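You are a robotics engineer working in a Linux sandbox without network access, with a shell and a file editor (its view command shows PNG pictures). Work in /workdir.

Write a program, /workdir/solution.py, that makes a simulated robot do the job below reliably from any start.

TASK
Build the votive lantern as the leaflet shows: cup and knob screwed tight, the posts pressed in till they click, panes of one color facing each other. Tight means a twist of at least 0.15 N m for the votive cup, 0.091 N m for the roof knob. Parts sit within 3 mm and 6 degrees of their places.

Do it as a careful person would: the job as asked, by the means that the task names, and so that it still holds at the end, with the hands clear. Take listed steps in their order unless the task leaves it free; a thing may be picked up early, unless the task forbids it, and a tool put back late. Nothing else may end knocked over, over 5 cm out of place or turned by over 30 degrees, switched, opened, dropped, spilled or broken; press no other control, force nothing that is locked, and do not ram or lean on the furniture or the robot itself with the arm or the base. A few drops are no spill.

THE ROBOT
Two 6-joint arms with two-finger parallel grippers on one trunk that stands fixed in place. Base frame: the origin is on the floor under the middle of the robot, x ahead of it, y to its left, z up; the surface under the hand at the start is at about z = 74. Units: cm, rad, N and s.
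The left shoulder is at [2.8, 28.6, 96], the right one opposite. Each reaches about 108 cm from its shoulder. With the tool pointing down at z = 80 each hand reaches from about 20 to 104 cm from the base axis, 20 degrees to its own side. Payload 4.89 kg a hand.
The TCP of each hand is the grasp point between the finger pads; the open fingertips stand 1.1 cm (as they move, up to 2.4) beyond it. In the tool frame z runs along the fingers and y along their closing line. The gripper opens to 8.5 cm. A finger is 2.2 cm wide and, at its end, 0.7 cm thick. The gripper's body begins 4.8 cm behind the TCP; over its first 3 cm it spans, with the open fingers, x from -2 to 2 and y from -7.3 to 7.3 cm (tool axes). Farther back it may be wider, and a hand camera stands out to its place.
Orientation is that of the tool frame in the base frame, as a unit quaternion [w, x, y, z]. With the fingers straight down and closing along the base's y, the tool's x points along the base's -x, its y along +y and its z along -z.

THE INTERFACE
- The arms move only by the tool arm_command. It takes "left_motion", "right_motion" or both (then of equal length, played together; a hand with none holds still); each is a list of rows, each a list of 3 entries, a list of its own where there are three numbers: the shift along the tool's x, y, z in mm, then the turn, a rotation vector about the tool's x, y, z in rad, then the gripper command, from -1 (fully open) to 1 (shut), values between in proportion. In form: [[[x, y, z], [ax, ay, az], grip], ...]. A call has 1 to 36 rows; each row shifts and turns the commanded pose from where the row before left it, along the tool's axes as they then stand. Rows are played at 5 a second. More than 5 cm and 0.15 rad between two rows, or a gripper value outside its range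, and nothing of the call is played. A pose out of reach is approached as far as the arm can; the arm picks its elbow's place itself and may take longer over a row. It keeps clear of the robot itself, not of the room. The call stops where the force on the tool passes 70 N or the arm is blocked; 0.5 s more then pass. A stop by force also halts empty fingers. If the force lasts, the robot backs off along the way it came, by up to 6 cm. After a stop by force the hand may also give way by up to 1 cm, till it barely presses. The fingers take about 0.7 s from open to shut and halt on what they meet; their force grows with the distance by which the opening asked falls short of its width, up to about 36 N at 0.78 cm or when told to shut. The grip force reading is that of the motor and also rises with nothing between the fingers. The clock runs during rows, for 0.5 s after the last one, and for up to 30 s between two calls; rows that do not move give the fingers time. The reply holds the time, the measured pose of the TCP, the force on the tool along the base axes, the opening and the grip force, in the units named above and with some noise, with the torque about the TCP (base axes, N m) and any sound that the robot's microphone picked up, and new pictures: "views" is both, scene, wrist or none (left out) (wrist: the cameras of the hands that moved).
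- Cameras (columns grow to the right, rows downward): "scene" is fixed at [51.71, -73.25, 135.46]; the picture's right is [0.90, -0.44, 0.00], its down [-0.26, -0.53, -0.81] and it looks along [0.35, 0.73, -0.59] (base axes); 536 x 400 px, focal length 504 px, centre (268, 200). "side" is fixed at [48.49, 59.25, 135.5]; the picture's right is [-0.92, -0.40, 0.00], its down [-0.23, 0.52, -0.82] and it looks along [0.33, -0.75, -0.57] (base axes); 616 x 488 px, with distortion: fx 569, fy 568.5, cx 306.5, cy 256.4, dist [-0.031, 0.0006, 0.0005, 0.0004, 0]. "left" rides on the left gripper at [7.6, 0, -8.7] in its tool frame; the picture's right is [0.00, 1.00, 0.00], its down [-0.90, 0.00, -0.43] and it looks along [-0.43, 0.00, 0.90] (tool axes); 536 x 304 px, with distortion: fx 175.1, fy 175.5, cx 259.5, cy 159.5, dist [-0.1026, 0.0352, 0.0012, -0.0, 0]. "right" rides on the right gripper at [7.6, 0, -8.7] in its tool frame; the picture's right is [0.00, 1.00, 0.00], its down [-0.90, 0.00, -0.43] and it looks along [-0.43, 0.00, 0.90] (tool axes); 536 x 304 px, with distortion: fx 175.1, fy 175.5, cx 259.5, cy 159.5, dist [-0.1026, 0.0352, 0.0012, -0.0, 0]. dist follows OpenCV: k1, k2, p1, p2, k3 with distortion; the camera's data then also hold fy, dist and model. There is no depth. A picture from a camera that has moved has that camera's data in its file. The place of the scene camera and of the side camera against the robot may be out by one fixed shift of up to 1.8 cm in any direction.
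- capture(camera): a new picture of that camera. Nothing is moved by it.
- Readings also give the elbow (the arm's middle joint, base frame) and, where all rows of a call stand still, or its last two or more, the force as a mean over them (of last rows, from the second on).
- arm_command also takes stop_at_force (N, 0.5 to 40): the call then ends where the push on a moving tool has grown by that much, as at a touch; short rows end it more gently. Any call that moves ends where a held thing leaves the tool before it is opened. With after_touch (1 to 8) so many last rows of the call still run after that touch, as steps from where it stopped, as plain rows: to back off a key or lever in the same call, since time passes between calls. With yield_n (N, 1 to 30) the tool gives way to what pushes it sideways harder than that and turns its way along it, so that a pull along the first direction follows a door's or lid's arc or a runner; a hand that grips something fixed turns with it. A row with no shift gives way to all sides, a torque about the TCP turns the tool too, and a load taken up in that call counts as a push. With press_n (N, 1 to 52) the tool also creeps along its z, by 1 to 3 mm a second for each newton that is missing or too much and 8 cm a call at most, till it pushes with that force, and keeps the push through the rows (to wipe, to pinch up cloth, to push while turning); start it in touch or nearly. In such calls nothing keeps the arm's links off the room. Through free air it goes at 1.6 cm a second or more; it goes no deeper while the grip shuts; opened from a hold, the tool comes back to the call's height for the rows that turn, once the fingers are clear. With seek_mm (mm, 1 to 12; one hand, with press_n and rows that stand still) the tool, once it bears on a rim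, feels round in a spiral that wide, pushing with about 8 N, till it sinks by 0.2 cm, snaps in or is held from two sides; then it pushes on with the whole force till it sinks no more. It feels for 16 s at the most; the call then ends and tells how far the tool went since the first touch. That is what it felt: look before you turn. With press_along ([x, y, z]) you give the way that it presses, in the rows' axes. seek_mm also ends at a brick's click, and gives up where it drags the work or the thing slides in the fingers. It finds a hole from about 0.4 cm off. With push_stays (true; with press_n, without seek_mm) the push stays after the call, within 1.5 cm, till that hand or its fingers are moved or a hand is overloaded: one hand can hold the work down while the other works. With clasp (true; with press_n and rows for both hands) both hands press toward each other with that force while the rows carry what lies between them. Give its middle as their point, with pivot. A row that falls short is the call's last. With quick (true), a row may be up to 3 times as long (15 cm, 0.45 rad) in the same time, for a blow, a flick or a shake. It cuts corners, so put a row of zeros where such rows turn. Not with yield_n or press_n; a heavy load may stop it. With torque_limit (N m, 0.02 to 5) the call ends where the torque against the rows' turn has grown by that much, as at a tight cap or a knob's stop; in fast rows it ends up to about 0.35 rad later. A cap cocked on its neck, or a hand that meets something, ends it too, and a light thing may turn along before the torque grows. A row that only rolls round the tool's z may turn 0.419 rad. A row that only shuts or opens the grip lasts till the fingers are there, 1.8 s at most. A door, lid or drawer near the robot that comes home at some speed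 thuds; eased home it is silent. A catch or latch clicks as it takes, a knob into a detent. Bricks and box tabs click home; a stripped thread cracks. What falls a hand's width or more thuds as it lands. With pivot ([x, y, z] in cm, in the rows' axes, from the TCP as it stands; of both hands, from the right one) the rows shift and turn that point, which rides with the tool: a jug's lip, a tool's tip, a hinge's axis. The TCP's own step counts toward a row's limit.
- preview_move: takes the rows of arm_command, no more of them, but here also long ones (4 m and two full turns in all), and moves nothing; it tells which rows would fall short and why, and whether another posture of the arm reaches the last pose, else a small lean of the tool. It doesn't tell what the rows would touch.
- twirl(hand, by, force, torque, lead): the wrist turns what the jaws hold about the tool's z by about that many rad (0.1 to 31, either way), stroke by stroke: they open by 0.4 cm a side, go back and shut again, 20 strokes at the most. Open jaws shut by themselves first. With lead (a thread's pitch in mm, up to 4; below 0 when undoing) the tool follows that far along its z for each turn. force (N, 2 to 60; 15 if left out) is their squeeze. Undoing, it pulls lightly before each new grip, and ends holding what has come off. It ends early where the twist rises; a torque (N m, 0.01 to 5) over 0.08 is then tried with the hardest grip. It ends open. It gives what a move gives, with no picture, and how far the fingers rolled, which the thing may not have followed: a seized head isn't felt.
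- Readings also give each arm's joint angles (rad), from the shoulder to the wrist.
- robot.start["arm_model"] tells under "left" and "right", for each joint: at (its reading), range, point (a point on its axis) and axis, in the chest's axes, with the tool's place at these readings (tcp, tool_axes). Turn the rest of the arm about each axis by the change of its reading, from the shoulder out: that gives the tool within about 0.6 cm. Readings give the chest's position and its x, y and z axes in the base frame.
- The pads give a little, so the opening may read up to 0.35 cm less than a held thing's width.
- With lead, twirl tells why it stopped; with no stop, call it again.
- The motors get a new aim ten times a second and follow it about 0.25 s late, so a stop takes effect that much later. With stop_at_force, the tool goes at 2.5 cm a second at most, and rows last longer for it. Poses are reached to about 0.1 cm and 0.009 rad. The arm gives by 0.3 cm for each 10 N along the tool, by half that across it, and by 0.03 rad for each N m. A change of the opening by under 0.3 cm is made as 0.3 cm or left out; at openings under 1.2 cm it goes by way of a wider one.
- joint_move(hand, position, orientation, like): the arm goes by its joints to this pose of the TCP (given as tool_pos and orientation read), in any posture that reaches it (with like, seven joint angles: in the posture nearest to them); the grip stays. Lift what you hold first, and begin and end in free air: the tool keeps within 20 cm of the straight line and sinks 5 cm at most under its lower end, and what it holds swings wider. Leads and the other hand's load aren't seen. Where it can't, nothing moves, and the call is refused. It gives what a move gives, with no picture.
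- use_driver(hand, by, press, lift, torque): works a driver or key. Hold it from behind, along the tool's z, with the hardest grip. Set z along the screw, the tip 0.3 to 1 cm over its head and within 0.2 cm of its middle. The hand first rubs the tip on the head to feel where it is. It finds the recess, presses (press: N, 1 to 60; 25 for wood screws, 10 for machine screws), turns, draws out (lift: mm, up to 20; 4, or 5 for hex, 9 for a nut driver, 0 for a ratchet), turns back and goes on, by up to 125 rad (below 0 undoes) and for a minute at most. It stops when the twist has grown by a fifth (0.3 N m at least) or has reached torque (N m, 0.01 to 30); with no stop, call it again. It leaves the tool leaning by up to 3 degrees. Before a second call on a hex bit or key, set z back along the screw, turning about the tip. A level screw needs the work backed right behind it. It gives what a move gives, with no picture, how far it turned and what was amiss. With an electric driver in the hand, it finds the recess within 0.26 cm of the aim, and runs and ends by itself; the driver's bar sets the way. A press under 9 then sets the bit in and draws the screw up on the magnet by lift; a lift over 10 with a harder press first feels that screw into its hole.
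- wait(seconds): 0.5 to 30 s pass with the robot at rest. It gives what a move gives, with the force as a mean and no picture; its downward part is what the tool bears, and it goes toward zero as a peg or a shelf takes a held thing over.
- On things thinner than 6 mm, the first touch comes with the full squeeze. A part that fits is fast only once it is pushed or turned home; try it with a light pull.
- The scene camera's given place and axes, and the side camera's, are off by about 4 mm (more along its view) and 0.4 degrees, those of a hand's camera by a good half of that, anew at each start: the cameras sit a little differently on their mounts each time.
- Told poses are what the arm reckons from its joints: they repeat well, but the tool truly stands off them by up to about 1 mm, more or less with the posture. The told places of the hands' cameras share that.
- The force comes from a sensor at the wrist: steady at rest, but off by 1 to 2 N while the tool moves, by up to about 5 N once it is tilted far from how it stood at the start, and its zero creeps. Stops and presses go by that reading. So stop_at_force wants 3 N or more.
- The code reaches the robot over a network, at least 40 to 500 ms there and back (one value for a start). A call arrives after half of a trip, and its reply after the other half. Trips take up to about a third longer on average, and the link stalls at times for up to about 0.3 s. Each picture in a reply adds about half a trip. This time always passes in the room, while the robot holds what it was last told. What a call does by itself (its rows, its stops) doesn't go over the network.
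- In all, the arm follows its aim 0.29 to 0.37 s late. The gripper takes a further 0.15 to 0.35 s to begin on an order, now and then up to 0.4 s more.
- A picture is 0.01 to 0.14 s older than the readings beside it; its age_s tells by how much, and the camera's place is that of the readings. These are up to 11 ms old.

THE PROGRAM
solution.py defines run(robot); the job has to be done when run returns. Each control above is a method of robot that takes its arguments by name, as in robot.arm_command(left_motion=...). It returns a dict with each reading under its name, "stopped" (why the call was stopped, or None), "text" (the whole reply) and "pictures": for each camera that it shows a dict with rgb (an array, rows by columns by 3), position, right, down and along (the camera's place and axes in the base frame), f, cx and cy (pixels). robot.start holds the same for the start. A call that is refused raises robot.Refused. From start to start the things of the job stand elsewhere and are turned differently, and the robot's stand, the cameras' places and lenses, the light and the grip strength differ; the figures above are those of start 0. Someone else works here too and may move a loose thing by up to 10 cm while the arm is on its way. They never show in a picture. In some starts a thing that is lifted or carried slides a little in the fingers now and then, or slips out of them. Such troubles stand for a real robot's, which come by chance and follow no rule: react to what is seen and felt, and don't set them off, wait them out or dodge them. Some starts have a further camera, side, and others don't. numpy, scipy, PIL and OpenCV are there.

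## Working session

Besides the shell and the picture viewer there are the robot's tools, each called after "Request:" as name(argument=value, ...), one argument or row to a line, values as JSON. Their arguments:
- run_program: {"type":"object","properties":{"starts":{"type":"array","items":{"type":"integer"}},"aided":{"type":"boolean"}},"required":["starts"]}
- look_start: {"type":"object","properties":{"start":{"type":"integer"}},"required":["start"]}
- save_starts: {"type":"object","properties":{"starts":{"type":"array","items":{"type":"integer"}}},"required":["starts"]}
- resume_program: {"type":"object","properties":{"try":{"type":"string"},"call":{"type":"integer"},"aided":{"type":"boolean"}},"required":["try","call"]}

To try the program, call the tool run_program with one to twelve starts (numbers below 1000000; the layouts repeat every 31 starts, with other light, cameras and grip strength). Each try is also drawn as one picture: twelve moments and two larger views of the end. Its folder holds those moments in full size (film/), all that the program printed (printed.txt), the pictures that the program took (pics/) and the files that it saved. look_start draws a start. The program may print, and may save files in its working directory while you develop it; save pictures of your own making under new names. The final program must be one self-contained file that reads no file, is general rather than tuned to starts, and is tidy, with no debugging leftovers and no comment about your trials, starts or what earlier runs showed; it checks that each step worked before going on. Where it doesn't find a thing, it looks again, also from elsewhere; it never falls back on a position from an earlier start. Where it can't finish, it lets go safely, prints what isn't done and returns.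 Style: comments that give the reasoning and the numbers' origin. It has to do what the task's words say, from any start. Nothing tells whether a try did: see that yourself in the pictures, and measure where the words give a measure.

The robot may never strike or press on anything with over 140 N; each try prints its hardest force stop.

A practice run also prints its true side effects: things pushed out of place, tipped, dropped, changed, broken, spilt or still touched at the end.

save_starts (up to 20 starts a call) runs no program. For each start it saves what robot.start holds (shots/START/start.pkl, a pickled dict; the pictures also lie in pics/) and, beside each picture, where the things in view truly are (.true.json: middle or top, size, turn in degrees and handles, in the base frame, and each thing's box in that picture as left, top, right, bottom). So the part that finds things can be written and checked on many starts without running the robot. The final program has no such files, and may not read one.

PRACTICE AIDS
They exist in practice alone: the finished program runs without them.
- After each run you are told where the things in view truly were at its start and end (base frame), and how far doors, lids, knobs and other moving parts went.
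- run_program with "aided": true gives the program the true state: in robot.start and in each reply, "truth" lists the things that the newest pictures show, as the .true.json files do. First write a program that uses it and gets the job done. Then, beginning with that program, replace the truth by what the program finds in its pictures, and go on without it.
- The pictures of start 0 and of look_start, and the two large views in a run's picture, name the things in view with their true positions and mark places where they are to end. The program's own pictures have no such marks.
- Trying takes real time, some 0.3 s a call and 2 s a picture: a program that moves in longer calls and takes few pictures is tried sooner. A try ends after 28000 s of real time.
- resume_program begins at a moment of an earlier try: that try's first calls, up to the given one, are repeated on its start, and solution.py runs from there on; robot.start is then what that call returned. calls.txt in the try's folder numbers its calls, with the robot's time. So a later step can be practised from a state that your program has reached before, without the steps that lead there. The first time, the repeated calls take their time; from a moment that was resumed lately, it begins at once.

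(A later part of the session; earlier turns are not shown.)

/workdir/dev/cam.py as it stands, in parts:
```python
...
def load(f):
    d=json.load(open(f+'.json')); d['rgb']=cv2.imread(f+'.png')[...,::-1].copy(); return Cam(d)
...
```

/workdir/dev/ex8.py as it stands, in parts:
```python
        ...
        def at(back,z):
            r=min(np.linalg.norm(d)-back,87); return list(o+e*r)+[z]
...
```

View /workdir/tmp/a.png

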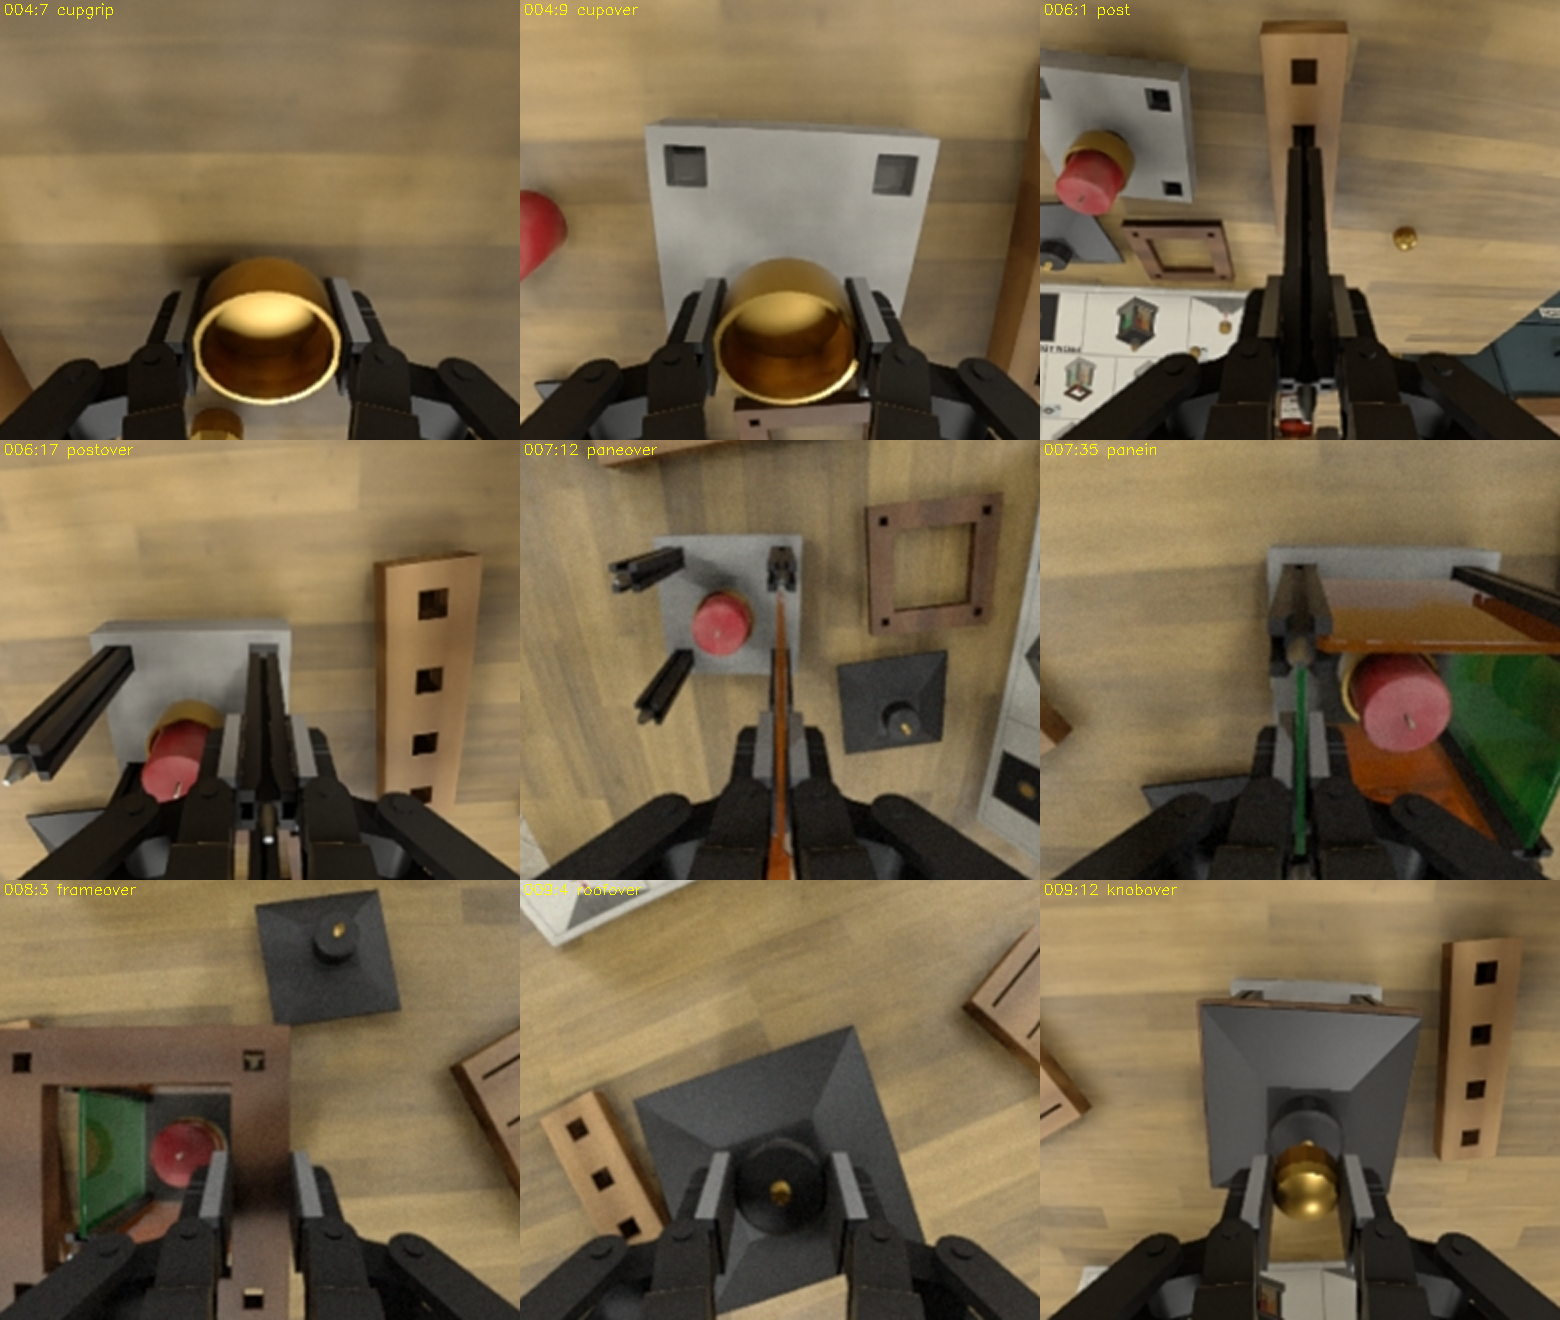

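```bash
cd /workdir; cat > dev/src/00_head.py <<'E'
"""Builds the votive lantern of the leaflet with a two-armed robot.

The parts are found in the hand cameras' pictures by their colour and placed
exactly by fitting their outlines. Each is picked with whichever hand and lean
reaches both it and its seat, measured again in the fingers over the seat, and
lowered by touch. Every step is checked before the next one begins.

Units are cm, rad and N. A pose is a 4 x 4 matrix in the robot's base frame.
"""
import functools
import itertools
import math

import cv2
import numpy as np
from scipy.spatial import ConvexHull
from scipy.spatial.transform import Rotation

TABLE = 74.0                      # height of the work top, as the task gives it
SIDE = {"left": 1, "right": -1}   # sign of y on each hand's own side
UP = np.array([0.0, 0.0, 1.0])
QUARTER = math.pi / 2


class Trouble(Exception):
    """A step did not go as it should; the text says what was seen or felt."""


E
cat > dev/src/10_geom.py <<'E'
# ---------------------------------------------------------------- geometry

def turn(vector):
    """The matrix of a rotation vector."""
    return Rotation.from_rotvec(vector).as_matrix()


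def rotvec(matrix):
    """The rotation vector of a matrix, or of a pose's rotation."""
    return Rotation.from_matrix(matrix[:3, :3]).as_rotvec()


def pose(place=(0, 0, 0), axes=None, yaw=0.0):
    """A pose at a place, with the given axes or else turned about z by yaw."""
    out = np.eye(4)
    out[:3, :3] = turn(UP * yaw) if axes is None else axes
    out[:3, 3] = place
    return out


def inverse(at):
    return pose(-at[:3, :3].T @ at[:3, 3], at[:3, :3].T)


def shifted(at, by):
    """A pose shifted along the base axes."""
    return pose(at[:3, 3] + by, at[:3, :3])


def carry(at, points):
    """Points given in a pose's own frame, in the frame outside it."""
    return np.asarray(points, float) @ at[:3, :3].T + at[:3, 3]


def unit(vectors):
    return vectors / (np.linalg.norm(vectors, axis=-1, keepdims=True) + 1e-12)


def wrap(angle, period=2 * math.pi):
    return (angle + period / 2) % period - period / 2


def yaw_of(at):
    return math.atan2(at[1, 0] - at[0, 1], at[0, 0] + at[1, 1])


def lean_of(at):
    """The angle between a pose's z and the vertical."""
    return math.acos(np.clip(at[2, 2], -1, 1))


def apart(one, other):
    """The distance between the places of two poses."""
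    return float(np.linalg.norm(one[:3, 3] - other[:3, 3]))


def tool_axes(yaw, lean=0.0):
    """Fingers down, the camera toward -x at yaw 0; a lean tips them toward +x."""
    return turn(UP * yaw) @ turn([0, math.pi - lean, 0])


E
cat > dev/src/20_shapes.py <<'E'
# ------------------------------------------------------------------ shapes

class Solid:
    """A convex body of one colour: its planes, and points along its edges."""

    def __init__(self, colour, corners):
        self.colour = colour
        self.corners = np.asarray(corners, float)
        hull = ConvexHull(self.corners)
        self.planes = np.unique(hull.equations.round(5), axis=0)
        self.hull = hull

    def edges(self):
        """Rows of point, direction and the two faces' normals, 3 mm apart."""
        hull = self.hull
        for one, neighbours in enumerate(hull.neighbors):
            for corner, other in enumerate(neighbours):
                first, second = hull.equations[[one, other], :3]
                if other > one and first @ second < 0.9999:
                    a, b = self.corners[np.delete(hull.simplices[one], corner)]
                    count = max(1, round(np.linalg.norm(b - a) / 0.3))
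                    for share in (np.arange(count) + 0.5) / count:
                        yield a + share * (b - a), unit(b - a), first, second


class Shape:
    """A body made of convex solids, with its origin in the middle of its foot."""

    def __init__(self, *solids):
        self.solids = solids
        self.colour = solids[0].colour
        self.corners = np.vstack([solid.corners for solid in solids])
        self.low, self.high = self.corners.min(0), self.corners.max(0)
        self.middle = (self.low + self.high) / 2
        self.radius = np.linalg.norm(self.corners - self.middle, axis=1).max()
        self.planes = np.vstack([solid.planes for solid in solids])
        self.firsts = np.cumsum([0] + [len(solid.planes) for solid in solids[:-1]])

    def distance(self, points):
        """How far points are outside (below 0: inside); never overestimated."""
        over = points @ self.planes[:, :3].T + self.planes[:, 3]
        return np.maximum.reduceat(over, self.firsts, axis=1).min(axis=1)

    def cast(self, origin, rays):
        """For each ray, how far it goes to the body, and which solid it meets."""
        room = -(self.planes[:, :3] @ origin + self.planes[:, 3])
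        slope = rays @ self.planes[:, :3].T
        along = room / np.where(np.abs(slope) < 1e-9, 1e-9, slope)
        enter = np.maximum.reduceat(np.where(slope < 0, along, 0), self.firsts, axis=1)
        leave = np.minimum.reduceat(np.where(slope < 0, np.inf, along), self.firsts, axis=1)
        enter[enter >= leave] = np.inf
        return enter.min(axis=1), enter.argmin(axis=1)

    @functools.cached_property
    def edges(self):
        """Edge points as Solid.edges gives them, and the solid that owns each."""
        rows = [list(solid.edges()) for solid in self.solids]
        owner = np.repeat(np.arange(len(rows)), [len(part) for part in rows])
        return np.array(sum(rows, [])), owner

    @functools.cached_property
    def skin(self):
        """Points at most about 6 mm apart all over the surface."""
        step = max(0.6, self.radius / 25)
        axes = [np.linspace(a, b, math.ceil((b - a) / step) + 1)
                for a, b in zip(self.low, self.high)]
        grid = np.stack(np.meshgrid(*axes), -1).reshape(-1, 3)
        depth = self.distance(grid)
        return np.vstack([grid[(depth < 0.01) & (depth > -step)], self.corners])


def block(colour, *rings, at=(0, 0)):
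    """A solid through rectangles, each (z, half width) or (z, half x, half y)."""
    return Solid(colour, [(at[0] + i * ring[1], at[1] + j * ring[-1], ring[0])
                          for ring in rings for i in (-1, 1) for j in (-1, 1)])


def lathed(colour, *rings, sides=24):
    """A round solid through circles, each (z, radius)."""
    angles = np.arange(sides) * 2 * math.pi / sides
    return Solid(colour, [(radius * math.cos(a), radius * math.sin(a), z)
                          for z, radius in rings for a in angles])


def cuboid(colour, xs, ys, zs):
    return Solid(colour, list(itertools.product(xs, ys, zs)))


# The sizes below were measured on the parts, in close pictures and by touch.
PITCH = 4.3   # posts, sockets and panes stand this far from the lantern's axis
CORNERS = [(PITCH, PITCH), (-PITCH, PITCH), (-PITCH, -PITCH), (PITCH, -PITCH)]
POST_ROW = (-7.5, -2.5, 2.5, 7.5)   # places along the post holder
PANE_ROW = (-6.6, -2.2, 2.2, 6.6)   # places along the pane rack
SLOT_FLOOR = 0.6                    # height at which both hold their parts
SHOULDER = 10.9                     # a post's length without its pin

BASE = Shape(block("stone", (0, 5.9), (3.0, 5.9)),
             lathed("brass", (3.0, 0.3), (4.0, 0.3), sides=8),
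             *[block("hole", (2.9, 0.85), (3.005, 0.85), at=at) for at in CORNERS])
CUP = Shape(lathed("brass", (0, 2.3), (3.4, 2.3)))
CANDLE = Shape(lathed("wax", (0, 1.9), (3.6, 1.9)))
POST = Shape(block("black", (0, 0.6), (0.3, 0.8), (SHOULDER, 0.8)),
             lathed("black", (SHOULDER, 0.3), (11.4, 0.3), (11.9, 0.08), sides=8))
ORANGE_PANE = Shape(block("orange", (0, 3.85, 0.15), (9.5, 3.85, 0.15)))
GREEN_PANE = Shape(block("green", (0, 3.85, 0.15), (9.5, 3.85, 0.15)))
FRAME = Shape(*[cuboid("walnut", (-5.6, 5.6), (3.5 * s, 5.6 * s), (0, 1.2)) for s in (-1, 1)],
              *[cuboid("walnut", (3.5 * s, 5.6 * s), (-5.6, 5.6), (0, 1.2)) for s in (-1, 1)],
              *[block("hole", (-0.005, 0.35), (1.205, 0.35), at=at) for at in CORNERS])
ROOF = Shape(block("slate", (0.7, 5.4), (0.85, 5.4), (3.3, 2.0)),
             block("slate", (0, 3.4), (0.7, 3.4)),
             lathed("slate", (3.3, 1.7), (4.7, 1.7)),
             lathed("brass", (4.7, 0.3), (5.7, 0.3), sides=8))
KNOB = Shape(lathed("brass", (0, 1.3), (1.1, 1.3), (1.6, 1.0), (1.9, 0.6), (2.05, 0.2), sides=16))
POST_HOLDER = Shape(block("beech", (0, 10.0, 2.8), (2.4, 10.0, 2.8)))
PANE_RACK = Shape(block("beech", (0, 5.0, 8.5), (2.2, 5.0, 8.5)))
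LEAFLET = Shape(Solid("paper", [(x, y + back, z) for x in (-21, 21) for back in (0, 0.4)
                                for y, z in ((-9.65, 0), (3.5, 26.5))]))


def fingertip(opening):
    """How far the fingertips stand beyond the TCP: the links swing on an arc."""
    return 2.4 - 1.3 * (min(opening, 8.5) / 8.5) ** 2.6


@functools.lru_cache(maxsize=None)
def hand_shape(opening):
    """The gripper in its tool frame, from the task's figures and from pictures."""
    half, tip = opening / 2, fingertip(opening)
    elbow = 6.4 + 0.9 * opening / 8.5

    def link(side, width, *outline):
        return Solid("hand", [(x, side * y, z) for x in (-width, width) for y, z in outline])

    solids = [cuboid("hand", (-2, 2), (-3.8, 3.8), (-9, -4.8)),
              lathed("hand", (-15, 4.0), (-8, 4.0), sides=8),
              cuboid("hand", (3, 10), (-2.2, 2.2), (-12.5, -9.2)),     # camera
              cuboid("hand", (-5.5, -3), (-1.5, 1.5), (-12.5, -7.5))]  # plug
    for side in (-1, 1):
        solids += [
            link(side, 1.1, (half, tip), (half + 0.7, tip), (half + 1.4, tip - 0.7),
                 (half + 1.4, tip - 5.5), (half, tip - 5.5)),
            link(side, 1.5, (half + 0.6, tip - 3.8), (half + 2.9, tip - 3.8),
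                 (elbow, -7.0), (elbow, -9.3), (half + 0.6, tip - 6.0)),
            link(side, 2.0, (half, tip - 4.0), (half + 1.4, tip - 4.0), (2.4, -8), (0.4, -8))]
    return Shape(*solids)


class Thing:
    """A shape and where it is believed to be."""

    def __init__(self, name, shape, at=None):
        self.name, self.shape, self.at = name, shape, at

    def middle(self):
        return carry(self.at, self.shape.middle)


def cast(things, origin, rays):
    """For each ray, how far it goes to the first of the things, and the colour there."""
    reach = np.full(len(rays), np.inf)
    colour = np.full(len(rays), "table", dtype="U8")
    for thing in things:
        toward = thing.middle() - origin
        near = np.flatnonzero(
            toward @ toward - np.maximum(rays @ toward, 0) ** 2 < thing.shape.radius ** 2)
        if len(near):
            far, solid = thing.shape.cast(carry(inverse(thing.at), origin),
                                          rays[near] @ thing.at[:3, :3])
            first = far < reach[near]
            reach[near[first]] = far[first]
            colour[near[first]] = np.array([s.colour for s in thing.shape.solids])[solid[first]]
    return reach, colour


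E
cat > dev/data.py <<'E'
"""dev: loads logged pictures with truth"""
import pickle,glob,sys,math,numpy as np,cv2
def lib(*parts):
    import types
    m=types.ModuleType('S')
    src=''.join(open(f).read() for f in sorted(glob.glob('/workdir/dev/src/*.py')) if not parts or any(p in f for p in parts))
    open('/workdir/tmp/_lib.py','w').write(src)
    exec(compile(src,'/workdir/tmp/_lib.py','exec'),m.__dict__); return m
def things(S,truth):
    SH={'lantern base':S.BASE,'votive candle':S.CANDLE,'orange glass pane':S.ORANGE_PANE,'green glass pane':S.GREEN_PANE,'lantern top frame':S.FRAME,'lantern roof':S.ROOF,'votive cup':S.CUP,'lantern post':S.POST,'roof knob':S.KNOB,'lantern post holder':S.POST_HOLDER,'lantern leaflet':S.LEAFLET}
    out=[]
    for t in truth:
        sh=SH.get(t['name'],S.PANE_RACK if 'pane' in t['name'] else None)
        if sh is None: continue
        out.append(S.Thing(t['name'],sh,S.pose(t['centre'][:2]+[t['foot_top_z'][0]],yaw=math.radians(t['yaw']))))
    return out
def mont(ims,cols,f,s=1):
    ims=[cv2.resize(i,None,fx=s,fy=s,interpolation=cv2.INTER_CUBIC) if s!=1 else i for i in ims]
    while len(ims)%cols: ims.append(ims[0]*0)
    cv2.imwrite(f,np.vstack([np.hstack(ims[k:k+cols]) for k in range(0,len(ims),cols)])[...,::-1])
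E
cat > tmp/t1.py <<'E'
import sys; sys.path.insert(0,'dev'); from data import *; from cam import Cam
S=lib()
def over(l,crop,s):
    tag,h,r,last=l; c=Cam(r['pictures'][h]); x0,y0,x1,y1=crop
    im=cv2.resize(c.rgb[y0:y1,x0:x1],None,fx=s,fy=s,interpolation=cv2.INTER_CUBIC)
    im=(255*(im/255.)**0.7).astype(np.uint8)
    H,W=im.shape[:2]; u,v=np.meshgrid((np.arange(W)+.5)/s-.5+x0,(np.arange(H)+.5)/s-.5+y0)
    rays=S.unit(c.ray(np.c_[u.ravel(),v.ravel()]))
    T=things(S,r['truth'])
    q=last[h+'_orientation']
    if h+'_orientation' in last:
        sh=S.hand_shape(round(last[h+'_opening'],1))
        T.append(S.Thing('hand',sh,S.pose(last[h+'_tool_pos'],S.Rotation.from_quat(q[1:]+q[:1]).as_matrix())))
    d,col=S.cast(T,c.p,rays); col=col.reshape(H,W)
    e=(col[1:,1:]!=col[:-1,1:])|(col[1:,1:]!=col[1:,:-1]); im[1:,1:][e]=(0,255,255); return im
L=pickle.load(open('runs/004_start0/log.pkl','rb'))
mont([over(L[i],(70,120,450,304),2) for i in (6,0,1,2,4,7)],2,'tmp/a.png')
E
time python3 tmp/t1.py
```

```text
Traceback (most recent call last):
  File "/workdir/tmp/t1.py", line 17, in <module>
    mont([over(L[i],(70,120,450,304),2) for i in (6,0,1,2,4,7)],2,'tmp/a.png')
          ~~~~^^^^^^^^^^^^^^^^^^^^^^^^^
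  File "/workdir/tmp/t1.py", line 4, in over
    tag,h,r,last=l; c=Cam(r['pictures'][h]); x0,y0,x1,y1=crop
    ^^^^^^^^^^^^
ValueError: not enough values to unpack (expected 4, got 3)

real	0m0.295s
user	0m0.392s
sys	0m0.061s
```

View /workdir/tmp/a.png

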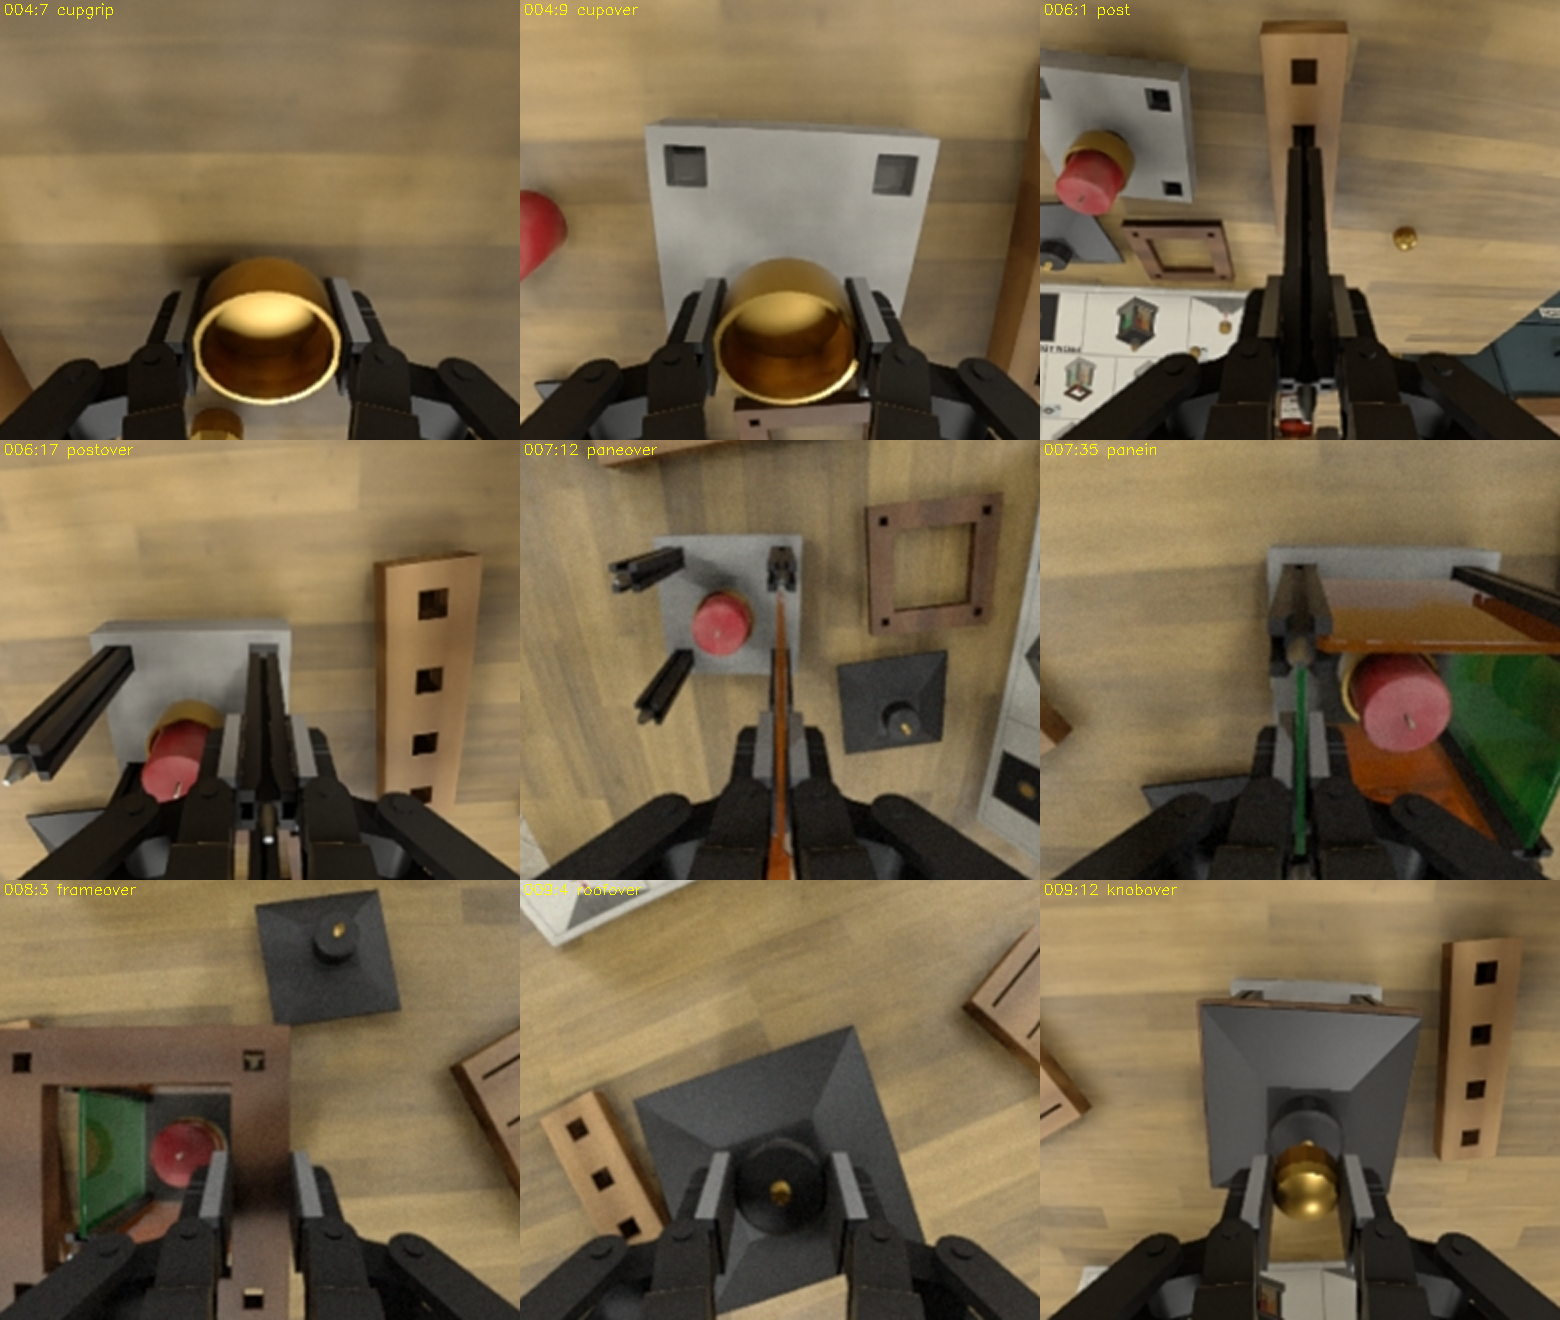

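```bash
cd /workdir; sed -i 's/tag,h,r,last=l; c=Cam/tag,h,r=l[:3]; last=l[3] if len(l)>3 else rd(r,h,OP[tag]); c=Cam/' tmp/t1.py
python3 - <<'E'
s=open('/workdir/tmp/t1.py').read()
s=s.replace("def over(","""OP={'g-0.5':6.4,'g0':4.25,'g0.5':2.1,'g0.7':1.28,'g0.9':0.42,'g1':0,'g-1':8.5,'cupgrip':4.55}
def rd(r,h,op):
    p=r['pictures'][h]; a=np.array(p['along']); d=np.array(p['down']); y=np.array(p['right'])
    z=S.unit(0.9026*a-0.4305*d); x=np.cross(y,z); R=np.c_[x,y,z]; q=S.Rotation.from_matrix(R).as_quat().tolist()
    return {h+'_tool_pos':np.array(p['position'])-R@[7.6,0,-8.7],h+'_orientation':q[3:]+q[:3],h+'_opening':op}
def over(""",1)
open('/workdir/tmp/t1.py','w').write(s)
E
time python3 tmp/t1.py
```

```text
real	0m2.497s
user	0m3.190s
sys	0m0.591s
```

View /workdir/tmp/a.png

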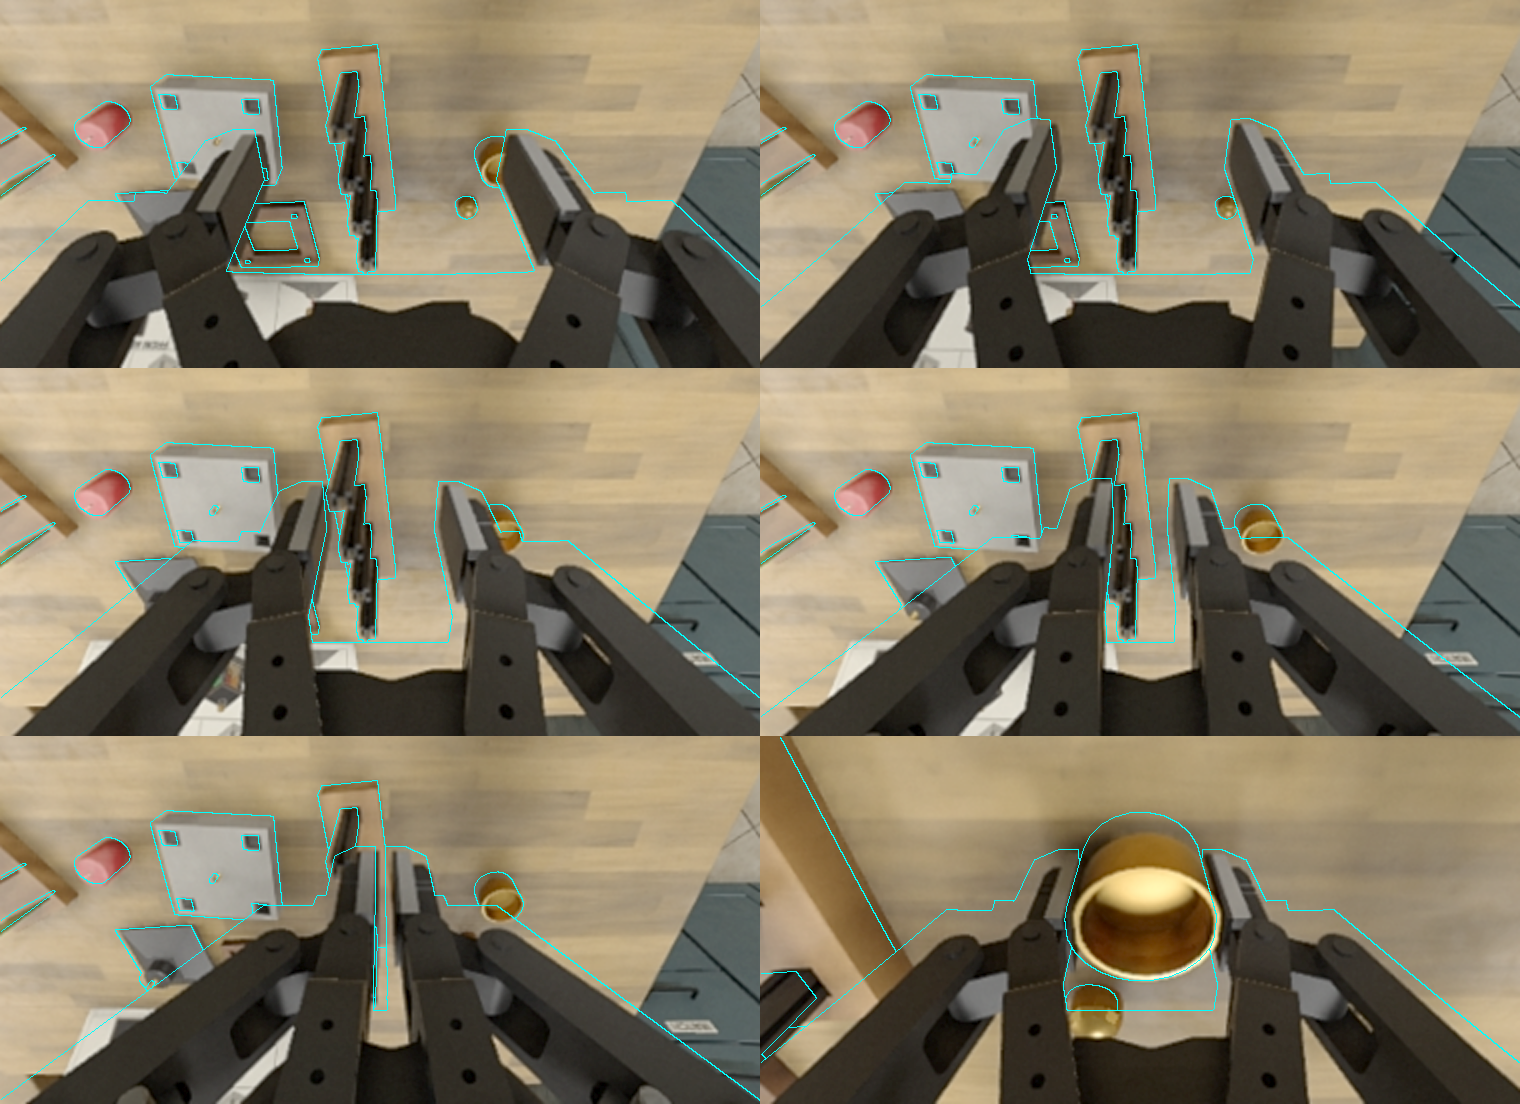

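```bash
cd /workdir; cat > tmp/t2.py <<'E'
import sys; sys.path.insert(0,'dev'); from data import *; from cam import Cam
S=lib()
out={}; tabs=[]
u,v=np.meshgrid(np.arange(536),np.arange(304))
for f in sorted(glob.glob('runs/010_*/log.pkl')):
    L=pickle.load(open(f,'rb')); T=things(S,L[-1][1])
    for k,(tag,h,r,last) in enumerate(L[:-2]):
        if k%2 and tag=='cal': continue
        c=Cam(r['pictures'][h]); rays=S.unit(c.ray(np.c_[u.ravel(),v.ravel()]))
        q=last[h+'_orientation']
        H=S.Thing('hand',S.hand_shape(8.5),S.pose(last[h+'_tool_pos'],S.Rotation.from_quat(q[1:]+q[:1]).as_matrix()))
        d,col=S.cast(T+[H],c.p,rays)
        P=c.p+rays*((74-c.p[2])/rays[:,2])[:,None]
        on=(rays[:,2]<0)&(P[:,0]>50)&(P[:,0]<100)&(abs(P[:,1])<38)
        col[(col=='table')&~on]='off'; col=col.reshape(u.shape)
        img=cv2.GaussianBlur(c.rgb.astype(np.float32),(0,0),0.7)
        tab=np.median(img[col=='table'],0); tabs.append(tab)
        for n in np.unique(col):
            m=cv2.erode((col==n).astype(np.uint8),np.ones((5,5) if n not in('hole',) else (3,3),np.uint8))>0
            px=img[m]
            if len(px)>3:
                px=px[np.random.choice(len(px),min(len(px),600 if n=='table' else 150))]
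                out.setdefault(str(n),[]).append(np.c_[px,np.tile(tab,(len(px),1))])
out={k:np.vstack(v) for k,v in out.items()}
pickle.dump(out,open('tmp/colours.pkl','wb')); tabs=np.array(tabs); print(np.percentile(tabs,[0,5,50,95,100],axis=0).round())
print(np.percentile(tabs/tabs[:,1:2],[0,5,50,95,100],axis=0).round(2))
E
time python3 tmp/t2.py; cat > tmp/t3.py <<'E'
import pickle,numpy as np,cv2
o=pickle.load(open('tmp/colours.pkl','rb'))
ims=[]
for k,v in o.items():
    n=np.log(v[:,:3]/v[:,3:]*[150,122,82]+8)
    f=np.c_[n.mean(1)-np.log(np.array([150,122,82])+8).mean(),n[:,0]-n[:,1],n[:,1]-n[:,2]]
    print(f'{k:7s}',len(v),' | '.join(' '.join(f'{x:5.2f}' for x in np.percentile(f[:,i],[2,10,50,90,98])) for i in range(3)))
E
python3 tmp/t3.py
```

```text
[[115.  93.  62.]
 [127. 106.  71.]
 [154. 130.  90.]
 [189. 161. 115.]
 [203. 170. 124.]]
[[1.13 1.   0.62]
 [1.15 1.   0.66]
 [1.19 1.   0.7 ]
 [1.23 1.   0.73]
 [1.26 1.   0.76]]
beech   21600 -1.07 -0.82 -0.24 -0.02  0.09 |  0.19  0.22  0.29  0.44  0.50 |  0.22  0.28  0.44  0.75  0.82
black   17824 -2.21 -1.90 -1.50 -0.85 -0.33 |  0.09  0.14  0.22  0.30  0.36 |  0.12  0.19  0.28  0.41  0.50
brass   17674 -1.41 -1.15 -0.74 -0.09  0.25 |  0.18  0.26  0.40  0.58  0.67 |  0.45  0.66  1.09  1.58  1.74
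green   14141 -1.26 -1.18 -0.91 -0.52 -0.22 | -0.77 -0.62 -0.29  0.06  0.19 |  0.51  0.74  0.95  1.08  1.17
hand    21600 -2.17 -1.74 -1.18  0.06  0.33 |  0.00  0.07  0.13  0.21  0.29 |  0.07  0.12  0.21  0.35  0.59
hole    18207 -1.30 -0.85 -0.52 -0.08  0.20 |  0.06  0.07  0.08  0.10  0.13 |  0.09  0.11  0.14  0.17  0.21
off     21600 -1.07 -0.51  0.10  0.31  0.41 | -0.09  0.08  0.17  0.21  0.25 |  0.08  0.15  0.28  0.41  0.56
orange  14811 -1.23 -1.12 -0.85 -0.40 -0.20 |  0.34  0.49  0.69  0.82  0.87 |  0.45  0.77  1.28  1.61  1.76
paper   13790 -1.19 -0.69  0.20  0.41  0.48 |  0.05  0.07  0.08  0.12  0.25 |  0.09  0.11  0.15  0.21  0.43
slate   18349 -1.46 -0.94 -0.58 -0.31 -0.18 |  0.04  0.05  0.07  0.10  0.14 |  0.05  0.07  0.11  0.15  0.21
stone   21300 -0.32 -0.02  0.20  0.31  0.39 |  0.05  0.06  0.07  0.09  0.14 |  0.07  0.09  0.12  0.16  0.21
table   86400 -0.37 -0.19  0.01  0.13  0.21 |  0.16  0.18  0.20  0.22  0.24 |  0.26  0.31  0.37  0.44  0.50
wax     15953 -1.16 -0.88 -0.28  0.05  0.19 |  0.44  0.55  0.76  1.16  1.32 |  0.05  0.08  0.14  0.32  0.45
walnut  19049 -1.36 -0.75 -0.25 -0.10 -0.03 |  0.19  0.21  0.26  0.35  0.47 |  0.17  0.20  0.27  0.40  0.56
real	0m39.703s
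user	0m52.930s
sys	0m5.636s
```

```bash
cd /workdir; cat > tmp/t3.py <<'E'
import pickle,numpy as np,cv2
o=pickle.load(open('tmp/colours.pkl','rb'))
C=dict(table=(0,200,255),beech=(200,200,200),black=(255,0,255),brass=(0,255,0),green=(0,120,0),orange=(0,100,255),slate=(255,100,0),stone=(255,255,0),wax=(0,0,255),walnut=(150,100,255),hole=(255,255,255))
def panel(keys,ix,iy,xr,yr):
    im=np.zeros((500,500,3),np.uint8)
    for g in np.arange(-3,3,.1 if xr[1]-xr[0]<1.3 else .5):
        cv2.line(im,(int((g-xr[0])/(xr[1]-xr[0])*500),0),(int((g-xr[0])/(xr[1]-xr[0])*500),500),(50,50,50)); cv2.putText(im,f'{g:.1f}',(int((g-xr[0])/(xr[1]-xr[0])*500),495),0,.35,(255,255,255))
    for g in np.arange(-3,3,.1 if yr[1]-yr[0]<1.3 else .5):
        y=int(500-(g-yr[0])/(yr[1]-yr[0])*500); cv2.line(im,(0,y),(500,y),(50,50,50)); cv2.putText(im,f'{g:.1f}',(0,y),0,.35,(255,255,255))
    for k in keys:
        v=o[k][np.random.choice(len(o[k]),5000)]
        n=np.log(v[:,:3]/v[:,3:]*[150,126,88]+8)
        f=np.c_[n[:,0]-np.log(158),n[:,0]-n[:,1],n[:,1]-n[:,2]]
        x=((f[:,ix]-xr[0])/(xr[1]-xr[0])*500).astype(int); y=(500-(f[:,iy]-yr[0])/(yr[1]-yr[0])*500).astype(int)
        m=(x>=0)&(x<500)&(y>=0)&(y<500); im[y[m],x[m]]=C[k]
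    return im
a=panel(['brass','green','orange','wax','beech','walnut','black','table','slate','stone'],1,2,(-.9,1.4),(-.1,1.9))
b=panel(['brass','black','beech','walnut','table','slate','stone'],1,2,(-.05,.6),(-.05,.9))
c=panel(['brass','beech','walnut','black','table','slate','stone'],0,2,(-2.3,.6),(-.1,1.9))
cv2.imwrite('tmp/a.png',np.hstack([a,b,c]))
E
python3 tmp/t3.py
```

```text
(no output)
```

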